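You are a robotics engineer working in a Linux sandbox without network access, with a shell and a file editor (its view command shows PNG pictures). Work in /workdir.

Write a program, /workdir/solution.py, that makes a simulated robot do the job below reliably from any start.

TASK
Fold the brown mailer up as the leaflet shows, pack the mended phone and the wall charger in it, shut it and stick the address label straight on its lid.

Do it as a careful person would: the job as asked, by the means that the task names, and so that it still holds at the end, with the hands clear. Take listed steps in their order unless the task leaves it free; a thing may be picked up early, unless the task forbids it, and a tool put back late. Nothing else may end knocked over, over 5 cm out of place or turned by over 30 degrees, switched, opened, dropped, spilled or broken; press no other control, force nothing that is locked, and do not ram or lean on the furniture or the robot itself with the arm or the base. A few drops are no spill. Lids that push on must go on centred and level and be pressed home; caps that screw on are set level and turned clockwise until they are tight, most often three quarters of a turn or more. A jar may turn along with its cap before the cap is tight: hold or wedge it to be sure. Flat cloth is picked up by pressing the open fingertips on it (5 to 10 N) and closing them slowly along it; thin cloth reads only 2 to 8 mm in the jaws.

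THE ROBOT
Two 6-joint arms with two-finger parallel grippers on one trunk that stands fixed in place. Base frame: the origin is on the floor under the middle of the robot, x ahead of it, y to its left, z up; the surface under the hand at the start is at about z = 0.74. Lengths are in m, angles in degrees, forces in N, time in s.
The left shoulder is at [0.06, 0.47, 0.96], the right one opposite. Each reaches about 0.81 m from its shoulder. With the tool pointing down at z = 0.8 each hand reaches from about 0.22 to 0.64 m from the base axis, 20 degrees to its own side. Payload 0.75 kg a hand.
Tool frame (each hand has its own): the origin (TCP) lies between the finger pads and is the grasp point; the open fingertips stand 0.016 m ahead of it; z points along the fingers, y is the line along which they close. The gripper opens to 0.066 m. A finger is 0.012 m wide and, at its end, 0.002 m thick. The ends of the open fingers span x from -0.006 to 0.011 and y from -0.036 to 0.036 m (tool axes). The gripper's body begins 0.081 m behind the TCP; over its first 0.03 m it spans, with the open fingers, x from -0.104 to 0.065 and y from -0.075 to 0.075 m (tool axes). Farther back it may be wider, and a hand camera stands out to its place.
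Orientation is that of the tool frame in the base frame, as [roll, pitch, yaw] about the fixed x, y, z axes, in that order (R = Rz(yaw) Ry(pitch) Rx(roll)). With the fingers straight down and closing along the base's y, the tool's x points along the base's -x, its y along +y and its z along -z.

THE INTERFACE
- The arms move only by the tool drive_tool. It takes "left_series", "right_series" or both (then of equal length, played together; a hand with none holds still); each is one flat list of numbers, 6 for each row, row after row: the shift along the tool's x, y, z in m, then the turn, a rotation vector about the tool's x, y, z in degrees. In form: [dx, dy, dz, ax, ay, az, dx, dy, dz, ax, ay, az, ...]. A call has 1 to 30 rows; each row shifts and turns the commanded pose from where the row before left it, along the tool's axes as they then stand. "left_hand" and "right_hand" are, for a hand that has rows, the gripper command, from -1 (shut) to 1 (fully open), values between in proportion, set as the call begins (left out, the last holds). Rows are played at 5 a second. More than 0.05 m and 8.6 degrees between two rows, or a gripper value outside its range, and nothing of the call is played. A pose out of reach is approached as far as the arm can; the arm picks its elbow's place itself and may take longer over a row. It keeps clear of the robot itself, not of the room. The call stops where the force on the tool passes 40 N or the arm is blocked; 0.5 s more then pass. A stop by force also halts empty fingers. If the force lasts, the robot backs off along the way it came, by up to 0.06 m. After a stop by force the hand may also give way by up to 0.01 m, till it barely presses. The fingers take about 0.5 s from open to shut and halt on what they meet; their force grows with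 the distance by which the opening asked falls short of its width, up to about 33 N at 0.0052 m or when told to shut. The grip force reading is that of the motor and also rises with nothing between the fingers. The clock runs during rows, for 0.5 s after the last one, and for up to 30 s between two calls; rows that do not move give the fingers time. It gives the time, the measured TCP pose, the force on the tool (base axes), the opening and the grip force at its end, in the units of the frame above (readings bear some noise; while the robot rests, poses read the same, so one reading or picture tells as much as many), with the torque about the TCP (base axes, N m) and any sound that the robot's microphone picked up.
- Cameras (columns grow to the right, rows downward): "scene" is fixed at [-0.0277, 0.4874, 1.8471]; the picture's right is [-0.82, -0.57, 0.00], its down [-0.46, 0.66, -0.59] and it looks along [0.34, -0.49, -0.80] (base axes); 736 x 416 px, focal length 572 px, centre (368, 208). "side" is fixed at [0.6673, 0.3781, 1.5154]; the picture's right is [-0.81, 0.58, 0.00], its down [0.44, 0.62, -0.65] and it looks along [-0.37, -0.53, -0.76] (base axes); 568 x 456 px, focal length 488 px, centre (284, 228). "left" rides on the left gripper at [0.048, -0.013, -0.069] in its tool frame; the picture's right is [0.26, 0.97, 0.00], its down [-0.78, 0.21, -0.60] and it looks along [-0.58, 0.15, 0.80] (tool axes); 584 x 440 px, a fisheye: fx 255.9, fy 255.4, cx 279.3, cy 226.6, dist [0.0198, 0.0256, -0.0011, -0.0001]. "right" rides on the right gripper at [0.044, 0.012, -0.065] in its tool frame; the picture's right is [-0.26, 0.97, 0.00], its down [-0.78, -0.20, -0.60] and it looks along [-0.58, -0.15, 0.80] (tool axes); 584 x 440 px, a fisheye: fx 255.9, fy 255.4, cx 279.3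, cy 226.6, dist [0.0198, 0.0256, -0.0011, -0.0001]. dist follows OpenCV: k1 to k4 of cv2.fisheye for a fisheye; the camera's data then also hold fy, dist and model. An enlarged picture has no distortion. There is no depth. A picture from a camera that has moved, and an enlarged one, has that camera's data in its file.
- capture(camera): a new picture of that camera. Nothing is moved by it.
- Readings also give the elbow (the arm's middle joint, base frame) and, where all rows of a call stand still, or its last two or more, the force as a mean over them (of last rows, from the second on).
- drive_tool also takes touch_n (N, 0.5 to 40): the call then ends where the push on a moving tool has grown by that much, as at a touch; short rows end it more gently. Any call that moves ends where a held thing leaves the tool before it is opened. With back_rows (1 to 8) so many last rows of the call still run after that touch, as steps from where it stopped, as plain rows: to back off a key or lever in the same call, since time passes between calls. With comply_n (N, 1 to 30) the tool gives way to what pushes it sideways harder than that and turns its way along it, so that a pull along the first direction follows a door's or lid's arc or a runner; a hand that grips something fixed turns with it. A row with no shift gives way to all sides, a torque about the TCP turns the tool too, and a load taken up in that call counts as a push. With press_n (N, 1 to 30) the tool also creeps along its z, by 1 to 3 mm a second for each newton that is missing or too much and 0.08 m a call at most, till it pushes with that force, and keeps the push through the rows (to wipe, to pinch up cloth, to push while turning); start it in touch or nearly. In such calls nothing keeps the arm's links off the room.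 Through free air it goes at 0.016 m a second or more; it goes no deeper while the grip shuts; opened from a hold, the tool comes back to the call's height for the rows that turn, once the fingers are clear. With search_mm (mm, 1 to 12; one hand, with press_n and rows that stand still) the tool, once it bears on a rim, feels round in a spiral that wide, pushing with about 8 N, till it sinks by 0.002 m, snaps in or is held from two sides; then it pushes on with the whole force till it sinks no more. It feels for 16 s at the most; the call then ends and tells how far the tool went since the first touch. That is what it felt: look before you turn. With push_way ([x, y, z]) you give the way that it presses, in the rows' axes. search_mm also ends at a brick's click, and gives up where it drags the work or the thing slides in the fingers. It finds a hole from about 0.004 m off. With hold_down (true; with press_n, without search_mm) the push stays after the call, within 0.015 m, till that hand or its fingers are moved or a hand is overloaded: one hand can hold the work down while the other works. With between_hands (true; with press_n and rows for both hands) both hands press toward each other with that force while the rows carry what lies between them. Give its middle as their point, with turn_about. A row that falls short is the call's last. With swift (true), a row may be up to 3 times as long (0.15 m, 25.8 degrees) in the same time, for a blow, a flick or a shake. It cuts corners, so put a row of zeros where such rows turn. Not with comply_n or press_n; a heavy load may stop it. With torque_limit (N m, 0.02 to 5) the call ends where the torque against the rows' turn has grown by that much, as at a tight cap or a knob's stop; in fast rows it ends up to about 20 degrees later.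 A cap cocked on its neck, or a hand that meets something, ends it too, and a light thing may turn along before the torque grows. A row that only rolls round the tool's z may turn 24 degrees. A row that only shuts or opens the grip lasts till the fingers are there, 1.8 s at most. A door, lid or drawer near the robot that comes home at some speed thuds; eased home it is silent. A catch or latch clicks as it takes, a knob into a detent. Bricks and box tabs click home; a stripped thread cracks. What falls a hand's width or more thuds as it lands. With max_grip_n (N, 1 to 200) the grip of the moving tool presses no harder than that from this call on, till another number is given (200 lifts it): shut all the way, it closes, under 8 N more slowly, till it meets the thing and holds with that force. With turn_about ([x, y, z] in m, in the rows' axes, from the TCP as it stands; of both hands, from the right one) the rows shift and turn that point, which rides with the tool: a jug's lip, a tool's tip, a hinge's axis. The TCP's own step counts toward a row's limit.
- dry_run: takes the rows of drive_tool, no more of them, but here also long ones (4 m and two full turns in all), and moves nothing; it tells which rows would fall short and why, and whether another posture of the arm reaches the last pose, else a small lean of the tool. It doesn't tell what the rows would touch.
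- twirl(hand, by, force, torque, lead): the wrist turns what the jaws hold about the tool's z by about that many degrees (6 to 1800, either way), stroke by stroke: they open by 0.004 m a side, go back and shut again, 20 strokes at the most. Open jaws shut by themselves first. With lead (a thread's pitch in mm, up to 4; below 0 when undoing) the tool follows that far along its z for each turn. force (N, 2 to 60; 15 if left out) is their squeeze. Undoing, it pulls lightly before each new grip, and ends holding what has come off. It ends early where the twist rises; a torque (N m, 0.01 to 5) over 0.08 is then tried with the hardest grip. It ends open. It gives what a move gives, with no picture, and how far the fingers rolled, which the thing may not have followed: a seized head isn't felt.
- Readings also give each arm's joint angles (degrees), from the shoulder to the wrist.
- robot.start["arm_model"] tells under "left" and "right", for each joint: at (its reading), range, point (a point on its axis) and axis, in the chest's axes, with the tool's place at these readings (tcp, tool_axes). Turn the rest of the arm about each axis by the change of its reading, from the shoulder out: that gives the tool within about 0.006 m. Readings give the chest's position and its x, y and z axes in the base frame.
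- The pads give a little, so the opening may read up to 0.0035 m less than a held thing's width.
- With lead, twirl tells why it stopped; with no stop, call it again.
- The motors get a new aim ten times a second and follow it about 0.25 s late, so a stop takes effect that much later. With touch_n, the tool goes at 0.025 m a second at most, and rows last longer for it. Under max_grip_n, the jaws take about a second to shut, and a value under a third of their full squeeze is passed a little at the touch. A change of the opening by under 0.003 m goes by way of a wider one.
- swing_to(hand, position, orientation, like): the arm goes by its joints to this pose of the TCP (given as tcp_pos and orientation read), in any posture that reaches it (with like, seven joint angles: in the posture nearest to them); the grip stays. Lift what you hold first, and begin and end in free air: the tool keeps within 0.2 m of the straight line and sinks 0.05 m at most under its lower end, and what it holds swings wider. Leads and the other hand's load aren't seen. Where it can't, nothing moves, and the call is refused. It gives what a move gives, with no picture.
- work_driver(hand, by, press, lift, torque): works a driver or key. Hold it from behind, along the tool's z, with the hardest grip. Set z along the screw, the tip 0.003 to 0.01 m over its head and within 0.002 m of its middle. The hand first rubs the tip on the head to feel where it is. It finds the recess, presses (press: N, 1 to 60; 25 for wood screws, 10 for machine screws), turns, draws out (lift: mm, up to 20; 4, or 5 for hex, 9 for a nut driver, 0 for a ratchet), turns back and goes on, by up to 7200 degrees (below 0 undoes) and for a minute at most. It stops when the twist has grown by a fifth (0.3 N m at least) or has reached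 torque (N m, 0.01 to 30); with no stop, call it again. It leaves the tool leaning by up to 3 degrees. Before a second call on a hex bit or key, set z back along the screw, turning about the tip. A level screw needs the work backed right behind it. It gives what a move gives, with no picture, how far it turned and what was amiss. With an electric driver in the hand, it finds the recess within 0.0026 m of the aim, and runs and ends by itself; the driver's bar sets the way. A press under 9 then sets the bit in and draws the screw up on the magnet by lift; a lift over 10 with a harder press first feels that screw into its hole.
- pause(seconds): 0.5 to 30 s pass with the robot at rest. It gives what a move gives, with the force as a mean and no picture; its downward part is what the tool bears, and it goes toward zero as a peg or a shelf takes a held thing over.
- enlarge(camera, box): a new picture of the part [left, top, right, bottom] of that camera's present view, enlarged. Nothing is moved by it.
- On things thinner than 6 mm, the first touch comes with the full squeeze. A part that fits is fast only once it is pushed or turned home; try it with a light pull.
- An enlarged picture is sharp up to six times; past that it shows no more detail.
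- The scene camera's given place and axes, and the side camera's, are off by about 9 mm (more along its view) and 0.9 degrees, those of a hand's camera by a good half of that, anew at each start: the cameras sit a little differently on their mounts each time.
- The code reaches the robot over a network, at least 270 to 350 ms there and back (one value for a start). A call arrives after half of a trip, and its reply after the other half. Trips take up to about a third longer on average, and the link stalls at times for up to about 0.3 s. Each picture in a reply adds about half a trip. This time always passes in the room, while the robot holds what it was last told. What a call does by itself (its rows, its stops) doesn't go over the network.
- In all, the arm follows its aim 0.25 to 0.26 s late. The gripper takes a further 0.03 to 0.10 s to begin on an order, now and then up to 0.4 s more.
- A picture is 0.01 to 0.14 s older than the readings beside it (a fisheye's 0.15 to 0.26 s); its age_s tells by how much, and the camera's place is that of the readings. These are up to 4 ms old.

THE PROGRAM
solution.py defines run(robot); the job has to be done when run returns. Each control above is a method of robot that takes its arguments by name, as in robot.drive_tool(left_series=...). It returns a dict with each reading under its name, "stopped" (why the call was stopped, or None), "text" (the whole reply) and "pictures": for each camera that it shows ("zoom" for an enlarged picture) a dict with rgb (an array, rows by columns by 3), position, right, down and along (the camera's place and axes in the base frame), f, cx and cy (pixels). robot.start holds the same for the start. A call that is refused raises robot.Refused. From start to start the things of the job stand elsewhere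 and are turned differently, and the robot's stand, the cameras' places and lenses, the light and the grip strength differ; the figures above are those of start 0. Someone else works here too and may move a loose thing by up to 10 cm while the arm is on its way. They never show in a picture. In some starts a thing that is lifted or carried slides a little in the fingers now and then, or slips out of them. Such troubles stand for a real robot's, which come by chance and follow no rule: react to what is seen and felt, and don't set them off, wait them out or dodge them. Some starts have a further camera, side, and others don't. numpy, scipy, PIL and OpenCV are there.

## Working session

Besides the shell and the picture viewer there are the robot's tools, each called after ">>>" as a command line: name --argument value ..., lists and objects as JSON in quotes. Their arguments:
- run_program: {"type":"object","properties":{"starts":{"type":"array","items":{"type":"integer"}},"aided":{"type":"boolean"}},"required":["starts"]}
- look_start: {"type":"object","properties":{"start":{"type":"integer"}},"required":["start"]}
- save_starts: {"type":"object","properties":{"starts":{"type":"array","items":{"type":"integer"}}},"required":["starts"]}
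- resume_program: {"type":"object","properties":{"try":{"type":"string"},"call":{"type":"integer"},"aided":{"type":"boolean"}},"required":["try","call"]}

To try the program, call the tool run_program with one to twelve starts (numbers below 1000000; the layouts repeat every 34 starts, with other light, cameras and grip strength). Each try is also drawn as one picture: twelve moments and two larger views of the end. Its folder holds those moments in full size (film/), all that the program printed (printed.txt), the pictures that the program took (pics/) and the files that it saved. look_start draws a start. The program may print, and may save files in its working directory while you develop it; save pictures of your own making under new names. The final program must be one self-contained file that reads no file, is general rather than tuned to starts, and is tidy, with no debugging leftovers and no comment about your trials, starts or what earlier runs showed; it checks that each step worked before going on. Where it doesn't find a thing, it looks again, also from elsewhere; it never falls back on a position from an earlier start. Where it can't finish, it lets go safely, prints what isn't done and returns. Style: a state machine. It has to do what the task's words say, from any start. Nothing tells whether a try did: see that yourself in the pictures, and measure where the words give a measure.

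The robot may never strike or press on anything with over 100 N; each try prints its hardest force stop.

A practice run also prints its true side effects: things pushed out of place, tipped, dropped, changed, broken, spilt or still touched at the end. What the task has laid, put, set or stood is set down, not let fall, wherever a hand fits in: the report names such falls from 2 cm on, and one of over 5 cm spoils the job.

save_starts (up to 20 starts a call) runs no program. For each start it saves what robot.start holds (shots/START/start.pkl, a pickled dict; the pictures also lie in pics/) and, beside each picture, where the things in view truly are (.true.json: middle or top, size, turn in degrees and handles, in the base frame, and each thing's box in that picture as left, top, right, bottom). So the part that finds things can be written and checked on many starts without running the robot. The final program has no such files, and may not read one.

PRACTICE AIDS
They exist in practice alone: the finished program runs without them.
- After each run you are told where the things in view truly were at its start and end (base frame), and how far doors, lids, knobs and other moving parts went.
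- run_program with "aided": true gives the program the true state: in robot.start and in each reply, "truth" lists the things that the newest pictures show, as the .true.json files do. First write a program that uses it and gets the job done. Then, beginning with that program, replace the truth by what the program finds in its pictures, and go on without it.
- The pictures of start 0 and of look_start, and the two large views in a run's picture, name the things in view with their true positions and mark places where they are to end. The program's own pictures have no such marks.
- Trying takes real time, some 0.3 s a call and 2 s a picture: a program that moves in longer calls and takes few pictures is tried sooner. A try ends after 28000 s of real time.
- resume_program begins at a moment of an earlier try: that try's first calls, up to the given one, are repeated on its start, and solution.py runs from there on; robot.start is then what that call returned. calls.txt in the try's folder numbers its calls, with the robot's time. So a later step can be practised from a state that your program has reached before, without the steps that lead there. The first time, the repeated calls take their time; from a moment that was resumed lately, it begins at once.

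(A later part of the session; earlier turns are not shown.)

```bash
cd /workdir; sed -n 280,342p src/job.py; cat src/poses.py
```

```text
        self.st('rim', side)  #dev
        self.lift_off(side)
        self.folds.update({f'{side} {part}': 90 for part in ROLLED}, back=86)
        self.park(side)
        self.expect(80, f'{side} outer')

    def crease_rim(self, side, outer):
        """Draw a side that has sprung open upright by its corner, and press its rim flat."""
        self.travel(side, self.box @ on_rim(side, 80, 84, outer), 0)
        self.settle(side)
        for a in np.linspace(outer, 90, 4):
            self.work(side, [on_rim(side, 65, 84, a)], (-2.5 * cosd(a) - sind(a), 0, -2.5 * sind(a) + cosd(a)), step=0.005)
        self.st('drawn', side)  #dev
        self.work(side, [on_rim(side, 60, 81)], (0, 0, -9), step=0.003, wait=1)
        self.st('flat', side)  #dev
        self.work(side, [on_rim(side, z, 84, a) for z, a in ((64, 85), (68, 68), (85, 55))], (0, 0, 0), step=0.008)

    def raise_side(self, side):
        """Tilt the mailer so that a finger gets under the flat side, and sweep that up."""
        other = OTHER[side]
        home, start = self.arm[other].goal, self.folds[f'{side} outer']
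        reach, most = (0.212, 12) if self.folds[f'{other} outer'] < 45 else (0.09, 15)
        edge = self.box @ pose([-SIGN[side] * reach, 0, 0])
        tilted = lambda a: edge @ pose(R=rot([0, -SIGN[side] * np.radians(a), 0])) @ inv(edge) @ home
        if start < 22:
            self.go({other: [tilted(a) for a in (4, 8, most)]}, force={other: np.zeros(3)})
            self.work(side, [under_side(side, 182)], step=0.012)
            self.go({side: [self.box @ on_side(side, a) for a in (22, 30, 38)], other: [tilted(a) for a in (8, 4, 0)]}, step=0.012)
            self.bear_down(8, other)
            self.follow()
            start = 38
        self.st('lowered')  #dev
        for a in (max(start, 65), 92):
            self.work(side, [on_side(side, x) for x in np.linspace(start, a, 4)], (-0.7 * sind(a), 0, 0.7 * cosd(a)), step=0.015)
            self.follow()
            start = a
        self.st('up')  #dev
        self.folds[f'{side} outer'] = 88
        self.look(near=side)
        self.work(side, [astride_side(side, 88, 100, 15, 0)])
        self.settle(side, within=0.002, tries=2)

    def roll_side(self, side, stages):
        """One finger keeps the outer wall up while the other turns the inner wall down and closes it against the ears."""
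        at = lambda *args: astride_side(side, *args)
        gently = {'max_grip_n': 25, 'sliding': True}
        for u, z, lean, gap, force in stages:
            self.work(side, [at(u, z, lean, gap)], (0, 0, -force), gap / 1000, step=0.008, **gently)
            if z in (62,59,50,11): self.st('roll',side)  #dev
        self.work(side, [at(90 - gap, z, 0, gap) for gap, z in ((26, 11), (20, 13), (14, 15), (9, 17))], (0, 0, 1), 0,
                  step=0.004, wait=3, **gently)
        self.st('closed', side)  #dev
        self.work(side, [at(81, 12, 0, 9)], (0, 0, -7), step=0.003, sliding=True)
        self.st('down', side)  #dev
        self.close(side, 0.0085, wait=3)
        self.st('eased', side)  #dev
        self.relax(side)
        self.close(side, 0.03)
        self.st('open', side)  #dev
        self.work(side, [at(69, 95, 0, 30)])
        self.folds.update({f'{side} {part}': a for part, a in zip(ROLLED, (90, 78, 102, 90, 90))})
        self.expect(80, f'{side} outer')


# ---------------------------------------------------------------- hand poses in the mailer's frame

def hand(side, tip, lean=(0, 0), spin=-90, finger=None, gap=66, low=False):
    """A hand pose (mm), written for the right hand and mirrored for the left.

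    lean: to where the hand leans from its tip, along u and v; spin: on which side its camera is;
    finger: the tip is that of the finger on this side; low: the tip's lowest corner counts."""
    mirror = np.array([SIGN[side], 1, 1])
    z = -unit([*np.tan(np.radians(lean)), 1]) * mirror
    R = axes(z, np.cross(-UP, np.array([cosd(spin), sind(spin), 0]) * mirror))
    p = np.array(tip, float) * mirror / 1000
    if finger is not None:
        p -= R[:, 1] * np.sign(R[:, 1] @ (np.array([*finger, 0]) * mirror)) * gap / 2000
    if low:
        p[2] += 0.005 * abs(R[2, 0]) + 0.002 * abs(R[2, 1])
    return pose(p, R)


def touching(side, name, spot, folds, lean, spin, off=0):
    """The pose that lays shut fingertips on the outer face of a panel of the right half, or off mm from it.

    Where the finger's flank would meet the panel's edge first, the tip stands that much farther off."""
    P = panel_poses(folds)[name]
    normal, edge = -P[:3, 2], apply(P, RIM[RIM_PANEL == NAMES.index(name)])
    tip = apply(P, [spot[0] / 1000, spot[1] / 1000, 0]) * 1000
    tip += normal * (np.abs(normal @ hand('right', tip, lean, spin)[:3, :2]) @ [5, 2])
    while hand_distance(hand('right', tip, lean, spin), 0, edge).min() < 0:
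        tip += normal
    return hand(side, tip + off * normal, lean, spin)


def on_card(side, u, v, lean, spin=-90):
    return hand(side, [u, v, CARD * 1000], lean, spin, low=True)


def across_ear(side, lean, z=1, v=51.3, gap=62, rock=0, u=98):
    """The open hand across a front ear, turned about the fingertip that stands v before the floor's middle."""
    turned = pose(np.array([SIGN[side] * u, -v, z]) / 1000, rot([-np.radians(lean), 0, 0]))
    return turned @ hand(side, [0, 0, 0], (rock, 0), 0, (0, 1), gap)


def tipping(grasp, a):
    """The hand that holds the front wall upright, with the floor tipped up about the back crease."""
    return pose([0, 0.103 * (1 - cosd(a)), 0.103 * sind(a)]) @ grasp


def before_front(side, a, off=0):
    """Shut fingers whose flank meets the front wall's edge."""
    return hand(side, [25, -61 - 59 * cosd(a) - off, max(6, 59 * sind(a) - 15)], (22, -5))


def on_front(side, a):
    return touching(side, 'front', (25, -96), {'front': a}, (22, -5), -90)


def behind_back(side, a, inward=0):
    """Shut fingers under the lid, then ever nearer to the back crease as the wall goes over."""
    r = np.interp(a, [85, 135, 142], [180, 70, 50]) - inward
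    lean = np.interp(a, [70, 125], [58, 20]), np.interp(a, [70, 110], [0, 10])
    return hand(side, [np.interp(a, [85, 140], [45, 10]), 51.5 + r * cosd(a) + 6 * sind(a), r * sind(a) - 3 * cosd(a)], lean)


def holding(side, front, u=45, lean=25, tilt=0):
    return hand(side, [u, -51.5 - 45 * cosd(front) + tilt / 4, 32], (lean, tilt), 180)


def on_ear(side, wall, a, off=0):
    """Shut fingers behind an ear. At a back ear they begin low, lest the wall lean in, and lean away from the lid's wing."""
    if a < 0:
        return pose([0, -WALLS[wall] * 0.05 * sind(a), 0]) @ on_ear(side, wall, 0, off)
    folds = {'front': 90, 'back': np.interp(a, [90, 165], [88, 66]), f'right {wall} ear': a}
    if wall == 'front':
        return touching(side, 'right front ear', (118, -77), folds, (53, np.interp(a, [60, 120], [0, -10])), -100, off)
    lean = np.interp(a, [0, 130], [50, 42]), np.interp(a, [0, 45, 90], [0, -12, -20])
    return touching(side, 'right back ear', (120, np.interp(a, [30, 90], [70, 77])), folds, lean, -88, off)


def on_back(side, a, off=0):
    return touching(side, 'right wing', (97, 135), {'back': a}, (55, 5), -90, off)


def under_side(side, u):
    return hand(side, [u, -12, 22], (50, 0))


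def on_side(side, a, off=0):
    lean, spin = np.interp(a, [25, 45, 70, 92], [50, 42, 32, 22]), np.interp(a, [45, 70, 92], [-90, -45, 30])
    return touching(side, 'right inner', (186, -12), {'right outer': a}, (lean, 0), spin, off)


def astride_side(side, u, z, lean, gap):
    return hand(side, [u, -8, z], (lean, -6), 90, (-1, 0), gap)


def on_roof(side, outer, top, inner, off=0):
    """The open hand's inner finger on an inner wall that is bent over already."""
    tip = apply(panel_poses({'right outer': outer, 'right top': top, 'right inner': inner})['right inner'], [0.186, 0, -off / 1000])
    return astride_side(side, tip[0] * 1000, tip[2] * 1000, 16, 48)


def on_rim(side, z, u=79.5, outer=90):
    wall = lambda a: panel_poses({f'{side} outer': a})[f'{side} outer']
    return wall(outer) @ inv(wall(90)) @ hand(side, [u, -8, z], (0, -12), 0)


def on_wing(side, lid, a, off=0):
    """Shut fingers behind a wing; the lid and the back wall give way to their push."""
    folds = {'back': np.interp(a, [80, 130], [91, 84]), 'lid': lid + np.interp(a, [70, 140], [10, -8]), 'right wing': a}
    return touching(side, 'right wing', (117, 155), folds, (55, np.interp(a, [60, 150], [0, -25])), -90, off)


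def pinching_tuck(side, back, lid, tuck):
    frame = lambda **folds: panel_poses({'back': back, **folds})['tuck']
    tip = apply(frame(), [0, 0.246, CARD / 2]) * 1000
    return frame(lid=lid, tuck=tuck) @ inv(frame()) @ hand(side, [20, *tip[1:]], (20, 4), 180)


def steadying(side, z):
    return hand(side, [86, 0, z], (42, 0), 0, gap=60, low=True)


def lid_spot(r, lid, tuck=0):
    """A spot (mm) on the outside of the tuck flap, r beyond its crease, or on the lid if r is below zero."""
    poses = panel_poses({'back': np.interp(lid, [-45, -30], [85, 89]), 'lid': lid, 'tuck': tuck})
    return apply(poses['tuck' if r > 0 else 'lid'], [0.02, 0.2102 + r / 1000, 0]) * 1000


def behind_lid(side, lid, r, lean, off=0):
    """The open hand's far finger behind the lid, r from the tuck flap's crease."""
    tip = max(lid_spot(-r, lid), lid_spot(0, lid) - r * np.array([0, sind(lean), cosd(lean)]), key=lambda p: p[1])
    return hand(side, tip + [0, off, 0], (10, lean), 180, (0, 1))


def astride_lid(side, lid, tuck, a, b):
    """One finger on the lid and one on the tuck flap, a and b from their crease: the pose and the opening."""
    A, B = lid_spot(-a, lid), lid_spot(b, lid, tuck)
    gap = np.linalg.norm(A - B)
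    return hand(side, A, (10, np.degrees(np.arcsin((B[2] - A[2]) / gap))), 180, (0, 1), gap), gap / 1000


def on_lid(side, lid, lean=0, gap=66):
    return hand(side, lid_spot(-47, lid), (10, lean), 180, (0, 1), gap)


def gripping(lean, z):
    """The right hand across the middle of a thing that lies with its length along u."""
    return hand('right', [0, 0, z], (lean, 0), 180)


def pinching_label(swing, spin, back=0, up=0):
    """The left hand at the near end of the label, in the label's frame; it may swing about its closing line."""
    T = hand('left', [0, -28 - back, up], (0, -50), spin)
    return T @ pose(R=rot([0, np.radians(swing), 0]))


LABEL_SPOT = pose([0.016, 0, 0.061])
WATCHING = LABEL_SPOT @ hand('right', [55, 50, 75], (35, 25), 180)
LABEL_GRIPS = ((0, 0), (0, 180), (20, 0), (-20, 180), (40, 0), (-40, 180), (-40, 0), (40, 180))


def laying(grip, a, up=0, back=0):
    """The hand that holds the label by its near end, with its far end on the lid and a degrees between them."""
    return LABEL_SPOT @ pinching_label(*grip, 66 * cosd(a) - 65 + back, 66 * sind(a) + up)


def label_in_fingers(grip):
    """The label's frame in that of the hand, once it stands straight out from the fingers."""
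    return inv(pinching_label(*grip)) @ pose([0, -0.028, 0], rot([np.radians(-40), 0, 0])) @ pose([0, 0.028, 0])


def on_label(u=0, v=25, z=0):
    return LABEL_SPOT @ hand('right', [u, v, z], (25, 28), 180, low=True)


def dabbing(v, z=0):
    return LABEL_SPOT @ hand('right', [0, v, z], (0, 0), -90)
```

```bash
cd /workdir; cat src/plan.py
```

```text
# ---------------------------------------------------------------- making room to work

PLACES = grid(np.arange(0.25, 0.425, 0.0125), np.arange(-0.26, 0.17, 0.02), np.arange(-135, -44, 5))
RESTS = grid(np.arange(0.22, 0.62, 0.02), np.arange(-0.5, 0.05, 0.02), np.arange(-180, 180, 30))
FLOOR = np.column_stack([PANELS['floor'].outline, np.zeros(4)])
AMPLE = 0.016
HALF_TURNS = (np.eye(4), np.diag([-1., -1, 1, 1]))
GOODS = ('phone', 'charger')
DRAG_SPOTS = ((115, 20), (115, -25), (105, 80), (100, 165), (58, 85), (58, 160), (58, 20), (135, -5), (170, 0), (185, 25))
DRAG_LEANS = (((20, -10), -90), ((20, 15), -90), ((10, -10), -90), ((20, 15), 180), ((10, -10), -135))


def outline_points(folds):
    frames = np.array(list(panel_poses(folds).values()))
    return (np.einsum('nij,nj->ni', frames[RIM_PANEL, :3, :3], RIM) + frames[RIM_PANEL, :3, 3])[RIM_CREASE == 0][::3]


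def footprint(name):
    return lattice(*np.outer(SIZES[name][:2], [-0.5, 0.5]), (0.008, 0.008), step=0.012)


class Planner(Sight):
    """Chooses places at which the hands can do a step, and moves the mailer and the goods there.

    A need is a hand, its pose in the frame of a thing and its opening."""

    def __init__(self, robot):
        super().__init__(robot)
        self.held, self.borrowed, self.spoilt = None, None, []

    def card_margin(self, frames, but=(), off=()):
        """The room round the mailer at each of many frames; it is also to keep off open hands at the poses off."""
        edges = self.room.clearance(carried(frames, outline_points(self.folds)), but).min(1)
        margin = np.minimum(edges, self.room.support(carried(frames, FLOOR)).min(1))
        for T in off:
            for k in np.array_split(np.flatnonzero(margin > -0.01), 16):
                X = carried(frames[k], card_points(np.eye(4), self.folds)[::5])
                margin[k] = np.minimum(margin[k], hand_distance(T, OPEN, X.reshape(-1, 3)).reshape(X.shape[:2]).min(1).clip(0.018) - 0.013)
        return margin

    def hand_margin(self, frames, needs, margin=AMPLE, but=()):
        """The room that the needs leave, at most the given margin, for each of many frames."""
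        frames = np.array(frames)
        margin = np.minimum(margin, np.full(len(frames), AMPLE))
        for side, T, _ in needs:
            k = np.flatnonzero(margin > -0.01)
            if len(k):
                margin[k] = np.minimum(margin[k], (self.arm[side].ease(frames[k] @ T) - 2) * 0.002)
            if T[2, 3] < 0.004:
                margin[k] = np.minimum(margin[k], self.room.support(carried(frames[k], apply(T, FINGERTIPS))).min(1))
        for side, T, gap in needs:
            k = np.flatnonzero(margin > -0.01)
            X = carried(frames[k], hand_points(T, gap))
            stand = np.maximum(X[..., 0] - STAND_FRONT - 0.004, X[..., 2] - STAND_TOP).min(1)
            margin[k] = np.min([margin[k], 2 * stand, self.room.clearance(X, but).min(1) - 0.003], axis=0)
        return margin

    def best_place(self, ways, but=(), off=()):
        """Of several ways, each a list of needs, the one with most room; the place for it and its margin."""
        here = where(self.box)
        places = np.vstack([here, PLACES])
        frames = frames_at(places)
        card = np.minimum(self.card_margin(frames, but, off), AMPLE)
        tight = max(0, 0.004 - self.card_margin(frames[:1], but)[0])
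        held = [self.grasp(self.holder)] if self.holder else []
        for f in (1, 0.8, 0.6, 0.4, 0.2):
            k = 1 + np.flatnonzero(card[1:] > -0.01)
            passing = frames_at(here + f * (places[k] - here))
            card[k] = np.minimum(card[k], 3 * (self.card_margin(passing, but) + tight))
            if f in (1, 0.6):
                card[k] = self.hand_margin(passing, held, card[k], but)
        cost = 0.03 * np.linalg.norm((places - here) * [1, 1, 0.002], axis=1) + 1e-4 * np.abs(places[:, 2] + 90)
        cost[0] -= 0.007
        for place in self.spoilt:
            cost += 0.008 * np.exp(-np.sum(((places - place) / [0.04, 0.06, 15]) ** 2, 1))
        margins = np.array([self.hand_margin(frames, needs, card, but) for needs in ways.values()])
        scores = np.minimum(margins, 10 * margins) - cost - 0.001 * np.arange(len(ways))[:, None]
        way, k = np.unravel_index(scores.argmax(), scores.shape)
        return list(ways)[way], frames[k] if k else None, margins[way, k]

    def make_room(self, ways, off=()):
        """Move the mailer to where one of the ways can be done. Gives that way."""
        for _ in range(6):
            way, place, margin = self.best_place(ways, (), off)
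            if margin < 0.0049 and set(GOODS) & set(self.room.things):
                other_way, other_place, wider = self.best_place(ways, GOODS)
                if wider > margin + (0.005 if margin > 0 else 0.001):
                    end = self.box if other_place is None else other_place
                    self.clear_away(np.vstack([card_points(between(self.box, end, f), self.folds) for f in np.linspace(0, 1, 5)]
                                              + [hand_points(end @ T, gap) for _, T, gap in ways[other_way]]))
            print('room',way,None if place is None else where(place)*[1e3,1e3,1],round(margin*1000))  #dev
            if margin < -0.004:
                raise Trouble('there is no room to work')
            if place is None:
                return way
            if not self.holder and min(self.folds['front'], self.folds['back']) > 45 and self.folds['lid'] < 60:
                sprung = [s for s in SIDES if 15 < self.folds[f'{s} outer'] < 80]
                holds = self.off_card([(s, holding(s, self.folds['front'], u, 25, tilt), 0.036)
                                       for tilt in (0, 6) for u in (45, 0, -45) for s in SIDES if s not in sprung], 'lid')
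                if holds:
                    (side, T, _), room = self.roomiest(holds, [self.box, place], [1, 0.2])
                    if room > 0 or sprung:
                        self.take_hold(side, T)
                        continue
            self.move(place)
            if self.hand_margin([self.box], ways[way], self.card_margin(self.box[None], (), off))[0] > min(0.005, margin - 0.003):
                return way
        raise Trouble('the mailer does not go where it is put')

    # ---- moving the mailer

    def grasp(self, side):
        return side, inv(self.box) @ self.arm[side].T, self.arm[side].gap

    def look(self, *creases, **options):
        super().look(*creases, **options)
        self.held = self.grasp(self.holder)[1] if self.holder else None

    def follow(self):
        """The mailer has gone along with the hand that holds it."""
        self.box = on_table(*where(self.arm[self.holder].T @ inv(self.held)))

    def sweep(self, side, at, way, angles, force, most):
        """Push a flap round: at gives the hand's pose for an angle and way the push. A hand that lags pushes harder."""
        for start, a in zip(angles, angles[1:]):
            for poses in ([at(x) for x in np.linspace(start, a, 4)[1:]], [at(a)], [at(a)]):
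                self.work(side, poses, force * np.array(way(a)), step=0.012)
                self.follow()
                lag = (self.box @ at(a) - self.arm[side].T)[:3, 3] @ unit(self.arm[side].force)
                force = np.clip(force + 70 * (lag - 0.001), 0.5, most)
                if lag < 0.005:
                    break
            self.st(f'{a:.0f} F{force:.1f}', side)  #dev

    def roomiest(self, needs, frames, weights=1):
        """Of several needs, the one with most room at all the frames, and its margin; earlier ones are liked better."""
        margins = np.array([(AMPLE + (self.hand_margin(frames, [need]) - AMPLE) * weights).min() for need in needs])
        k = np.argmax(np.minimum(margins, 10 * margins) - np.linspace(0, 0.011, len(needs)))
        return needs[k], margins[k]

    def off_card(self, needs, crease='floor'):
        """Those of the needs at which the hand keeps off what a crease carries above the table."""
        poses = panel_poses({**self.folds, 'floor': 0})
        X = np.vstack([apply(T, FILL[name]) for name, T in poses.items() if carries(crease, name)])
        X = X[X[:, 2] > 0.012]
        return [(side, T, gap) for side, T, gap in needs
                if min(hand_distance(P, gap, X).min(initial=1) for P in (T, raised(T, 25), backed(T, 50))) > 0.006]

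    def drags(self):
        """Ways to bear on the mailer to slide it, with two shut hands or one open one: for each hand the needs to choose from."""
        if self.folds['lid'] > 60:
            return [[[(s, hand(s, [0, 0, 61], (10, 0), 180, low=True), 0.06) for s in BOTH if not self.arm[s].load]]]
        pair, single = [], []
        for s in SIDES:
            if self.folds[f'{s} outer'] > 80:
                pair.append([(s, steadying(s, 61.5), 0.06)])
                single += pair[-1]
            else:
                spots = [(u, v) for u, v in DRAG_SPOTS if v < 50 or self.folds['back'] < 8]
                pair.append(self.off_card([(s, on_card(s, *spot, *way), 0) for way in DRAG_LEANS for spot in spots]))
                single += [(s, on_card(s, u, 0, (lean, 0), 180), 0.06) for u, lean in ((160, 25), (170, 10))]
        return [pair, [single]] if all(pair) else [[single]]

    def reach(self, side, T, gap):
        """Travel to a pose in the mailer's frame, and make sure that the mailer is still there."""
        before = self.box
        self.travel(side, self.box @ T, gap)
        if not self.holder:
            self.look(near=side)
            if np.divide(apart(before, self.box), (0.012, 4)).max() > 1:
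                raise Trouble('the mailer has been moved')

    def press(self, force, *needs):
        """Set fingertips on the card and bear down."""
        for side, T, gap in needs:
            self.reach(side, raised(T, 18 + 1000 * max(0, 0.0515 - T[1, 3]) * sind(self.folds['floor'])), gap)
        self.go({side: [self.box @ raised(T, h) for h in (6, 2, -1.5)] for side, T, _ in needs}, step=0.005)
        self.folds['floor'] = 0
        self.bear_down(force, *(side for side, _, _ in needs))

    def carry(self, sides, place, weight, friction):
        """Move the hands that are on the mailer so that it comes to a place."""
        grasps = {s: inv(self.box) @ self.arm[s].goal for s in sides}
        pull = {s: (place @ T - self.box @ T)[:3, 3] for s, T in grasps.items()}
        self.go({}, force={s: friction * d / (np.linalg.norm(d) + 0.01) - weight * UP for s, d in pull.items()})
        self.go({s: [between(self.box, place, f) @ T for f in (0.25, 0.5, 0.75, 1)] for s, T in grasps.items()}, step=0.013, turn=4)
        self.box = place
        self.settle(*sides, within=0.004, tries=2)

    def move(self, place):
        """Take the mailer to a place, or as far toward it as there is room: by its front wall, or by pressing on it."""
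        if self.holder:
            self.park(OTHER[self.holder], beside=place)
            self.relax(self.holder)
            self.carry([self.holder], place, 1, 0)
            return self.look()
        plans = []
        for part, choices in product((1, 0.6, 0.3), self.drags()):
            frames = [between(self.box, place, part * f) for f in (0, 0.5, 1)]
            needs, margins = zip(*(self.roomiest(choice, frames) for choice in choices))
            plans.append((min(margins), needs, frames[-1]))
            if min(margins) > 0:
                break
        _, needs, place = max(plans, key=lambda plan: plan[0])
        print('drag', len(plans), [(s[0], (T[:3, 3] * 1000).round()[:2], g) for s, T, g in needs], round(_ * 1000))  #dev
        sides = [side for side, _, _ in needs]
        self.park(*SIDES)
        self.press(6, *needs)
        for _ in range(3):
            self.carry(sides, place, 6, 3 / len(sides))
            self.look()
            if np.divide(apart(self.box, place), (0.004, 2)).max() < 1:
                break
        self.lift_off(*sides)
        self.park(*sides)
        self.look()

    def take_hold(self, side, T):
        self.park(OTHER[side])
        self.reach(side, backed(T, 50), 0.036)
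        self.work(side, [T], step=0.015)
        self.settle(side, within=0.002)
        if self.close(side, 0, wait=4) < 0.0008:
            raise Trouble('the front wall is not between the fingers')
        self.holder, self.folds['front'] = side, 90
        self.look()

    def hold(self, side, u=45, lean=25):
        """Have the front wall between the fingers of this hand."""
        if self.holder == side and np.divide(apart(self.grasp(side)[1], holding(side, 90, u, lean)), (0.015, 4)).max() < 1:
            return
        self.make_room({side: [(side, holding(side, 80, u, lean), 0.036)]})
        self.let_go()
        self.take_hold(side, holding(side, self.folds['front'], u, lean))

    def let_go(self):
        side, self.holder = self.holder, None
        if side:
            self.relax(side)
            self.close(side, 0.036)
            self.back_off(side)
            self.park(side)
            self.look('front')

    # ---- moving the goods

    def grip_margin(self, name, frames, lean, mailer=True):
        """The room for the hand to grip a thing at each of many frames; the mailer may be left out."""
        margin = self.hand_margin(frames, [('right', gripping(lean, z), OPEN) for z in (5, 50)], but=[name])
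        card, k = card_points(self.box, self.folds), np.flatnonzero(margin > -0.01)
        if mailer and len(k):
            X = carried(np.array(frames)[k], np.vstack([hand_points(gripping(lean, z), OPEN)[::2] for z in (5, 50)]))
            near = cKDTree(card[card[:, 2] > TABLE + 0.006]).query(X, distance_upper_bound=0.04)[0]
            margin[k] = np.minimum(margin[k], near.min(1) - 0.014)
        return margin

    def grips(self, name, mailer=True):
        """The ways to pick a thing up: for each lean of the hand that has room, the frame in which to grip it."""
        frames = [self.room.things[name] @ turn for turn in HALF_TURNS]
        margins = {lean: self.grip_margin(name, frames, lean, mailer) for lean in (8, -8, 20, -20)}
        return {lean: frames[margin.argmax()] for lean, margin in margins.items() if margin.max() > 0.002}

    def rest_margin(self, name, frames):
        """The room round a thing at each of many frames."""
        rim = carried(frames, footprint(name))
        card = cKDTree(card_points(self.box, self.folds)[:, :2]).query(rim[..., :2])[0] - 0.008
        return np.min([self.room.support(rim) - 0.006, self.room.clearance(rim, [name]), card], axis=0).min(1)

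    def fetch(self, name):
        """Slide a thing that cannot be gripped where it lies to a spot nearby where it can."""
        here = where(self.room.things[name])
        shifts = grid(np.arange(-0.12, 0.121, 0.012), np.arange(-0.12, 0.121, 0.012), [0])
        margin = np.max([self.grip_margin(name, frames_at(here + shifts) @ turn, 8) for turn in HALF_TURNS], axis=0)
        margin = np.min([margin] + [self.rest_margin(name, frames_at(here + f * shifts)) + 0.02 * (1 - f) for f in (0.3, 0.6, 1)], axis=0)
        shift = shifts[np.argmax(margin - 0.05 * np.linalg.norm(shifts, axis=1))]
        print('fetch',name,here*[1e3,1e3,1],shift*1e3,round(margin.max()*1000))  #dev
        ends = [on_table(*here[:2] + d, -90) for d in (0, shift[:2])]
        top = SIZES[name][2] * 1000
        tips = [('right', hand('right', [0, 0, top], lean, low=True), 0) for lean in ((10, 0), (0, 25), (35, -30))]
        T = max(tips, key=lambda need: self.hand_margin(ends, [need], but=[name]).min())[1]
        self.travel('right', raised(ends[0] @ T, 20), 0)
        self.settle('right', within=0.003)
        self.go({'right': [raised(ends[0] @ T, h) for h in (5, -1)]}, step=0.005)
        self.go({}, force={'right': 20 * shift - 4 * UP}, wait=1)
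        self.go({'right': raised(ends[1] @ T, -1)}, step=0.01)
        self.lift_off('right')
        self.room.things[name] = on_table(*here + shift)
        self.park('right')
        raise Again

    def pick(self, name, lean):
        arm = self.arm['right']
        frame = self.grips(name)[lean]
        self.travel('right', frame @ gripping(lean, 45), OPEN)
        self.settle('right', within=0.003)
        found = self.find(name)
        found = min((found @ turn for turn in HALF_TURNS), key=lambda F: apart(F, frame)[1])
        if np.divide(apart(found, frame), (0.015, 12)).max() > 1:
            raise Trouble(f'the {name} has been moved')
        self.go({'right': found @ gripping(lean, 25)})
        self.settle('right', within=0.0015)
        self.go({'right': found @ gripping(lean, 5)}, step=0.008)
        if abs(self.close('right', 0, wait=5) - SIZES[name][1]) > 0.007:
            raise Trouble(f'the {name} is not between the fingers')
        self.borrowed, arm.load = (name, arm.goal), (inv(arm.goal) @ self.room.things.pop(name), SIZES[name])

    def put(self, name, T, height):
        """Set the held thing down from above, so that the hand ends at a pose."""
        self.go({'right': raised(self.arm['right'].goal, height)}, step=0.015)
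        self.travel('right', raised(T, height))
        self.settle('right', within=0.002)
        self.go({'right': raised(T, 22)}, step=0.015)
        self.go({'right': T}, step=0.006, wait=1)
        if abs(self.arm['right'].gap - SIZES[name][1]) > 0.007:
            raise Slipped(f'the {name} has slipped out')
        self.room.note(name, T @ self.arm['right'].load[0])
        self.close('right', min(OPEN, self.arm['right'].gap + 0.007), wait=3)
        self.borrowed = None
        self.go({'right': raised(T, 20)}, step=0.008)
        self.go({'right': raised(T, height + 10)})

    def put_back(self):
        """Return a carried thing to where it was taken from; if it has slipped out, expect it under the hand."""
        arm = self.arm['right']
        if self.borrowed:
            name, T = self.borrowed
            if abs(arm.gap - SIZES[name][1]) < 0.007:
                self.put(name, T, 30)
            else:
                self.room.note(name, arm.T @ arm.load[0])
                self.borrowed = arm.load = None

    def clear_away(self, used):
        """If one of the goods lies near these points, set it aside."""
        used = used[used[:, 2] < TABLE + 0.04]
        away = {name: block_distance(T, SIZES[name], used).min() for name, T in self.room.things.items() if name in GOODS}
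        name = min(away, key=away.get)
        if away[name] > 0.012:
            return
        self.let_go()
        self.find(name)
        lean = next(iter(self.grips(name)), None)
        if lean is None:
            self.fetch(name)
        frames = frames_at(RESTS)
        margin = np.minimum(self.grip_margin(name, frames, lean), self.rest_margin(name, frames) - 0.008)
        free = cKDTree(used[:, :2]).query(carried(frames, footprint(name))[..., :2])[0].min(1)
        k = np.argmax(np.minimum(free, 0.1) + 20 * np.minimum(margin, 0.006))
        print('aside',name,RESTS[k],free[k],margin[k])  #dev
        if margin[k] > 0 and free[k] > max(away[name], 0) + 0.006:
            self.pick(name, lean)
            self.put(name, frames[k] @ gripping(lean, 5.5), 30)
            self.park('right')
            raise Again
```

```bash
cd /workdir; cat src/base.py src/motion.py
```

```text
import copy
from collections import Counter, namedtuple
from contextlib import suppress
from functools import partial
from itertools import product

import cv2
import numpy as np
from scipy import ndimage
from scipy.optimize import least_squares
from scipy.spatial import cKDTree
from scipy.spatial.transform import Rotation

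SIDES = ('left', 'right')
BOTH = SIDES[::-1]
OTHER = {'left': 'right', 'right': 'left'}
SIGN = {'left': -1, 'right': 1}
TABLE = 0.74
UP = np.array([0., 0., 1.])


class Trouble(Exception):
    """A step did not work out."""


class Slipped(Trouble):
    """What a hand held has left it."""


    """Things have been rearranged, so the step has to begin anew."""


# ---------------------------------------------------------------- geometry

def unit(v):
    v = np.asarray(v, float)
    return v / np.linalg.norm(v)


def pose(p=(0, 0, 0), R=np.eye(3)):
    T = np.eye(4)
    T[:3, :3], T[:3, 3] = R, p
    return T


def inv(T):
    return pose(-T[:3, :3].T @ T[:3, 3], T[:3, :3].T)


def on_table(x, y, yaw, z=0.):
    return pose([x, y, TABLE + z], rot([0, 0, np.radians(yaw)]))


def where(T):
    """x, y and yaw of a pose on the table."""
    return np.array([T[0, 3], T[1, 3], np.degrees(np.arctan2(T[1, 0], T[0, 0]))])


def apply(T, X):
    return np.asarray(X, float) @ T[:3, :3].T + T[:3, 3]


def skew(a):
    return np.array([[0, -a[2], a[1]], [a[2], 0, -a[0]], [-a[1], a[0], 0]])


def rot(v):
    angle = np.linalg.norm(v)
    if angle < 1e-12:
        return np.eye(3)
    K = skew(np.asarray(v) / angle)
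    return np.eye(3) + np.sin(angle) * K + (1 - np.cos(angle)) * K @ K


def rotv(R):
    w = np.array([R[2, 1] - R[1, 2], R[0, 2] - R[2, 0], R[1, 0] - R[0, 1]]) / 2
    sin, cos = np.linalg.norm(w), (np.trace(R) - 1) / 2
    if cos < -0.9:
        return Rotation.from_matrix(R).as_rotvec()
    return w if sin < 1e-9 else w * np.arctan2(sin, cos) / sin


def nudge(x):
    """The pose for a small shift and turn."""
    return pose(x[:3], rot(x[3:]))


def deviation(A, B):
    D = inv(A) @ B
    return np.r_[D[:3, 3], rotv(D[:3, :3])]


def axes(z, y):
    """The rotation with this z axis whose y axis is nearest to y."""
    z = unit(z)
    y = unit(np.asarray(y, float) - z * np.dot(y, z))
    return np.column_stack([np.cross(y, z), y, z])


def squared_up(M):
    u, _, v = np.linalg.svd(M)
    return u @ v


def between(A, B, f):
    turn = rotv(A[:3, :3].T @ B[:3, :3])
    return pose(A[:3, 3] + f * (B[:3, 3] - A[:3, 3]), A[:3, :3] @ rot(f * turn))


def apart(A, B):
    """Distance in metres and angle in degrees between two poses."""
    return np.linalg.norm(A[:3, 3] - B[:3, 3]), np.degrees(np.linalg.norm(rotv(A[:3, :3].T @ B[:3, :3])))


def raised(T, mm):
    return pose([0, 0, mm / 1000]) @ T


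def backed(T, mm):
    return T @ pose([0, 0, -mm / 1000])


def grid(*lines):
    return np.stack(np.meshgrid(*lines, indexing='ij'), -1).reshape(-1, len(lines))


def sind(a):
    return np.sin(np.radians(a))


def cosd(a):
    return np.cos(np.radians(a))


# ---------------------------------------------------------------- arms

JOINTS = [0, 1, 3, 4, 5, 6]                             # the third reading is no real joint
TIP = pose([0.003, 0, 0.016])                           # between the fingertips, from the TCP
OPEN = 0.066
GIVE = 1 / np.array([48., 265., 227., 11., 40., 10.])   # radians per N m of outer load
SAG = np.radians([0, .2, .19, 1.2, .5, 2])              # radians per N m of the arm's weight
LAG = np.radians([.27, .1, .15, .14, .17, .3])          # by friction
LOAD_LAG = np.radians([0, .115, .125, 0, 0, 0])         # by friction, per N m


class Chain:
    """Kinematics of one arm, from its joints to the point between its fingertips."""

    def __init__(self, model, chest):
        self.q0 = np.radians(model['at'])[JOINTS]
        self.limits = np.radians(model['range'])[JOINTS]
        self.points = np.array(model['point'])[JOINTS] + chest
        self.axes = np.array([unit(model['axis'][j]) for j in JOINTS])
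        self.end = pose(np.array(model['tcp']) + chest, squared_up(np.array(model['tool_axes']).T)) @ TIP
        self.K = np.array([skew(a) for a in self.axes])
        self.K2 = self.K @ self.K

    def forward(self, q):
        """Pose, Jacobian and the places of the joints."""
        d = (q - self.q0)[:, None, None]
        turns = np.eye(3) + np.sin(d) * self.K + (1 - np.cos(d)) * self.K2
        R, t, A, P = np.eye(3), np.zeros(3), np.zeros((6, 3)), np.zeros((6, 3))
        for i in range(6):
            A[i], P[i] = R @ self.axes[i], R @ self.points[i] + t
            R = R @ turns[i]
            t = P[i] - R @ self.points[i]
        T = pose(t, R) @ self.end
        return T, np.vstack([np.cross(A, T[:3, 3] - P).T, A.T]), P

    def inverse(self, T, q):
        """Joints near q for a pose, and by how much they miss it."""
        for _ in range(40):
            F, J, _ = self.forward(q)
            e = np.r_[T[:3, 3] - F[:3, 3], rotv(T[:3, :3] @ F[:3, :3].T)]
            if np.abs(e).max() < 2e-5:
                break
            d = np.linalg.solve(J.T @ J + 1e-5 * np.eye(6), J.T @ e)
            q = np.clip(q + d / max(1, np.abs(d).max() / 0.3), *self.limits.T)
        return q, np.linalg.norm(e[:3]) + 0.1 * np.linalg.norm(e[3:])

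    def postures(self, T):
        """Joints for many poses at once, with the elbow up and the wrist bent the usual way; NaN out of reach."""
        shoulder, elbow, wrist = self.points[[1, 2, 4]]
        upper, fore = np.linalg.norm(elbow - shoulder), np.linalg.norm(wrist - elbow)
        reach = np.vstack([wrist, (T @ inv(self.end) @ [*wrist, 1])[:, :3]]) - shoulder
        r = np.linalg.norm(reach, axis=1)
        opposite = lambda a, b, c: np.arccos(np.clip((a * a + b * b - c * c) / (2 * a * b), -1, 1))
        swing = np.arctan2(reach[:, 1], reach[:, 0]) * self.axes[0, 2]
        d = np.column_stack([swing, -np.arcsin(reach[:, 2] / r) - opposite(upper, r, fore), -opposite(upper, fore, r)])
        d = d[1:] - d[0]
        arm = Rotation.from_rotvec(d[:, :1] * self.axes[0]) * Rotation.from_rotvec((d[:, 1:2] + d[:, 2:]) * self.axes[1])
        frame = axes(np.cross(self.axes[3], self.axes[4]), self.axes[4])
        straight = rot(-self.q0[4] * self.axes[4])
        hand = frame.T @ arm.inv().as_matrix() @ T[:, :3, :3] @ (straight @ self.end[:3, :3]).T @ frame
        roll, spin = np.arctan2(hand[:, 1, 0], -hand[:, 2, 0]), np.arctan2(hand[:, 0, 1], hand[:, 0, 2])
        spin = spin * np.sign(straight @ self.axes[5] @ self.axes[3])
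        q = self.q0 + np.column_stack([d, roll, np.arccos(np.clip(hand[:, 0, 0], -1, 1)) - self.q0[4], spin])
        q = (q + np.pi) % (2 * np.pi) - np.pi
        return np.where(r[1:, None] < upper + fore, q, np.nan)

    def weight(self, q):
        """Rough torque of the arm's own weight on each joint."""
        T, J, P = self.forward(q)
        masses = ((0.8, (P[1] + P[2]) / 2, 1), (0.7, (P[2] + P[4]) / 2, 2), (0.6, apply(T, [-0.02, 0, -0.125]), 5))
        return sum(np.einsum('ij,ij->i', J[3:].T, np.cross(p - P, -9.81 * m * UP)) * (np.arange(6) <= last)
                   for m, p, last in masses)


class Arm:
    """One arm: where it truly is, and what to command so that its soft, sticky joints get somewhere."""

    def __init__(self, side, start):
        self.side = side
        self.chain = Chain(start['arm_model'][side], np.array(start['chest position']))
        self.offset, self.base = np.zeros(6), np.eye(4)
        self.way, self.trim, self.force = np.zeros(6), np.zeros(6), np.zeros(3)
        self.command, self.grip, self.load = None, OPEN, None
        self.read(start)
        self.aim = self.q

    def read(self, reply):
        R = Rotation.from_euler('xyz', reply[self.side + '_orientation'], degrees=True).as_matrix()
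        self.measured = pose(reply[self.side + '_tcp_pos'], R)
        T = self.measured @ TIP
        q = np.radians(reply[self.side + '_joint angles'])[JOINTS]
        F, J, _ = self.chain.forward(q)
        weight = np.repeat([10., 1.], 3)
        e, J = np.r_[T[:3, 3] - F[:3, 3], rotv(R @ F[:3, :3].T)] * weight, J * weight[:, None]
        self.q = q + np.linalg.solve(J.T @ J + np.eye(6), J.T @ e)
        self.gap = reply[self.side + '_finger_gap']
        self.squeeze = reply[self.side + '_finger_force']

    def true(self, q):
        return self.base @ self.chain.forward(q + self.offset)[0]

    @property
    def T(self):
        return self.true(self.q)

    @property
    def goal(self):
        return self.true(self.aim)

    def balls(self, q=None):
        """Balls that cover the arm and its hand, where they are or at joint angles q: centres, radii and the finger that they outline."""
        q = self.q if q is None else q
        _, shoulder, elbow, _, wrist, _ = self.chain.forward(q + self.offset)[2]
        links = np.vstack([np.linspace(a, b, 12) for a, b in ((shoulder - 0.1 * UP, shoulder), (shoulder, elbow), (elbow, wrist))])
        hand = hand_points(self.true(q), self.gap)
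        counts = [12, 12, 12, len(FINGER_POINTS), len(FINGER_POINTS), len(PALM_POINTS)]
        first = 2 + SIGN[self.side]
        return np.column_stack([np.vstack([links, hand]), np.repeat([0.085, 0.058, 0.042, 0.005, 0.005, 0.015], counts),
                                np.repeat([0, 0, 0, first, first + 1, 0], counts)])

    def solve(self, T, near=None):
        q, miss = self.chain.inverse(inv(self.base) @ T, (self.aim if near is None else near) + self.offset)
        q = q - self.offset
        inside = np.all(np.abs(q - self.chain.limits.mean(1)) < np.ptp(self.chain.limits, axis=1) / 2 - 0.05)
        return q if miss < 5e-4 and inside else None

    def posture(self, T):
        """Joints for a pose, with the wrist bent the usual way; None if there are none."""
        q = self.chain.postures((inv(self.base) @ T)[None])[0] - self.offset
        return self.solve(T, q) if q[4] > 0.12 else None

    def ease(self, T):
        """For many poses, how many degrees the joints stay from their limits and from a straight elbow or wrist."""
        q = self.chain.postures(inv(self.base) @ T) - self.offset
        low, high = self.chain.limits.T
        spare = np.column_stack([q - low, high - q, (q[:, 2] - 0.3) / 2, q[:, 4] - 0.1, (2.85 - np.abs(q[:, 3])) / 2,
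                                 (high[5] - np.abs(q[:, 5])) / 2.5])
        return np.nan_to_num(np.degrees(spare.min(1)), nan=-90)

    def along(self, path):
        aims = [self.aim]
        for T in path:
            aims.append(self.solve(T, aims[-1]))
            if aims[-1] is None:
                raise Trouble(f'the {self.side} hand cannot reach {np.round(T[:3, 3], 3)}')
        return aims[1:]

    def drive(self, q, force):
        """Joint command under which the arm comes to rest at q while it pushes with a force."""
        weight, load = self.chain.weight(q), -self.chain.forward(q)[1][:3].T @ force
        return q - SAG * weight - GIVE * load + self.way * (LAG + LOAD_LAG * np.abs(weight)) + self.trim


class Hands:
    """Moves both arms through true poses of their fingertips."""

    def __init__(self, robot):
        self.robot = robot
        self.arm = {side: Arm(side, robot.start) for side in SIDES}
        self.clicks = 0

    def take(self, reply):
        if 'left_tcp_pos' in reply:
            for arm in self.arm.values():
                arm.read(reply)
        self.clicks += any('sound' in key and 'click' in str(value) for key, value in reply.items())
        return reply

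    def swing(self, side, q):
        """Go by the joints; this also makes the robot's commanded pose known."""
        arm = self.arm[side]
        arm.way, arm.trim, arm.force = np.zeros(6), np.zeros(6), np.zeros(3)
        command = arm.drive(q, arm.force)
        T = arm.chain.forward(command)[0] @ inv(TIP)
        self.take(self.robot.swing_to(
            hand=side, position=T[:3, 3].tolist(), like=np.insert(np.degrees(command), 2, 0).tolist(),
            orientation=Rotation.from_matrix(T[:3, :3]).as_euler('xyz', degrees=True).tolist()))
        arm.command, arm.aim = T, q

    def go(self, ways, step=0.03, turn=7., grip=None, force=None, **options):
        """Lead hands together, each through its poses; step and turn are the most per row."""
        ways = {s: w if isinstance(w, list) else [w] for s, w in ways.items()}
        for side in list(grip or ()) + list(force or ()):
            ways.setdefault(side, [self.arm[side].goal])
        legs = max(len(w) for w in ways.values())
        ways = {s: [self.arm[s].goal] + w + w[-1:] * (legs - len(w)) for s, w in ways.items()}
        paths = {s: [] for s in ways}
        for i in range(legs):
            n = max(np.divide(apart(w[i], w[i + 1]), (step, turn)).max() for w in ways.values())
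            n = max(1, int(np.ceil(n - 1e-6)))
            for s, w in ways.items():
                paths[s] += [between(w[i], w[i + 1], (k + 1) / n) for k in range(n)]
        return self.lead({s: self.arm[s].along(path) for s, path in paths.items()}, grip, force, **options)

    def lead(self, aims, grip=None, force=None, free=False, wait=0, sliding=False, **options):
        """Lead the hands through joint angles; a new force to push with comes on by degrees."""
        commands = {s: [] for s in aims}
        for s, path in aims.items():
            arm = self.arm[s]
            push = np.array((force or {}).get(s, arm.force), float)
            before = arm.q if free else arm.aim
            arm.trim = arm.trim * (not free)
            for k, q in enumerate(path):
                arm.way = np.clip(arm.way + (q - before) / np.radians(0.06), -1, 1)
                driven, before = arm.drive(q, arm.force + (push - arm.force) * (k + 1) / len(path)), q
                commands[s].append(arm.chain.forward(driven)[0] @ inv(TIP))
            arm.aim, arm.force = path[-1], push
        for s, gap in (grip or {}).items():
            if abs(gap - self.arm[s].grip) > 0.003:     # a smaller change would open the fingers on the way
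                self.arm[s].grip = gap
                options[s + '_hand'] = float(np.clip(2 * gap / OPEN - 1, -1, 1))
            options.setdefault('max_grip_n', 200)
        ends = {s: (self.arm[s].aim, self.arm[s].force) for s in aims}
        for _ in range(4):
            try:
                return self.play(commands, wait, options)
            except Slipped:
                if not sliding:
                    raise
                commands = {s: c[-1:] for s, c in commands.items()}
                for s in aims:
                    self.arm[s].aim, self.arm[s].force = ends[s]

    def play(self, commands, wait, options):
        rows = {s: [] for s in commands}
        for targets in zip(*commands.values()):
            starts = [self.arm[s].command for s in commands]
            n = int(max(np.divide(apart(A, B), (0.0495, 8.5)).max() for A, B in zip(starts, targets))) + 1
            for s, A, B in zip(commands, starts, targets):
                for k in range(n):
                    D = inv(between(A, B, k / n)) @ between(A, B, (k + 1) / n)
                    rows[s] += D[:3, 3].tolist() + np.degrees(rotv(D[:3, :3])).tolist()
                self.arm[s].command = B
        rows = {s: r + [0.] * 6 * wait for s, r in rows.items()}
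        for i in range(0, max(map(len, rows.values())), 180):
            self.drive({s: r[i:i + 180] for s, r in rows.items()}, options)

    def drive(self, rows, options):
        reply = self.take(self.robot.drive_tool(**{s + '_series': r for s, r in rows.items()}, **options))
        why = reply['stopped'] or next((f'{k}: {v}' for k, v in reply.items() if 'out of reach' in k), None)
        if why:
            holding = {s: (arm.aim, arm.force) for s, arm in self.arm.items() if s not in rows and f'{s} hand' not in why and arm.force.any()}
            for side, arm in self.arm.items():      # a stop resets the commanded poses of both hands
                self.swing(side, arm.q)
            for side, (aim, force) in holding.items():
                self.lead({side: [aim]}, force={side: force}, sliding=True)
            raise (Slipped if 'left the tool' in why else Trouble)(why)

    def close(self, side, gap, most=200, wait=2):
        """Set a hand's opening while it stands still."""
        self.arm[side].grip, self.arm[side].load = gap, None
        try:
            self.drive({side: [0.] * 6 * wait}, {side + '_hand': 2 * gap / OPEN - 1, 'max_grip_n': most})
        except Slipped:
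            pass
        return self.arm[side].gap

    def error(self, side):
        return self.arm[side].goal[:3, 3] - self.arm[side].T[:3, 3]

    def settle(self, *sides, within=0.001, tries=3):
        """Correct what is left between the hands and their goals."""
        trims = {s: self.arm[s].trim for s in sides}
        for _ in range(tries):
            off = [s for s in sides if np.linalg.norm(self.error(s)) > within]
            if not off:
                break
            for s in off:
                arm = self.arm[s]
                if np.linalg.norm(self.error(s)) > 0.015:
                    raise Trouble(f'something is in the way of the {s} hand')
                miss = arm.aim - arm.q
                miss = miss * (np.abs(miss) > np.radians(0.03))
                same = miss * arm.way > 0
                arm.trim = arm.trim + np.where(same, 0.9, 0.3) * miss
                arm.way = np.where(miss == 0, arm.way / 2, np.clip(arm.way * same + miss / np.radians(0.12), -1, 1))
            self.go({s: self.arm[s].goal for s in off})
        for s in sides:
            if np.linalg.norm(self.error(s)) > 0.005:       # it leans on something
                self.arm[s].trim = trims[s]
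```

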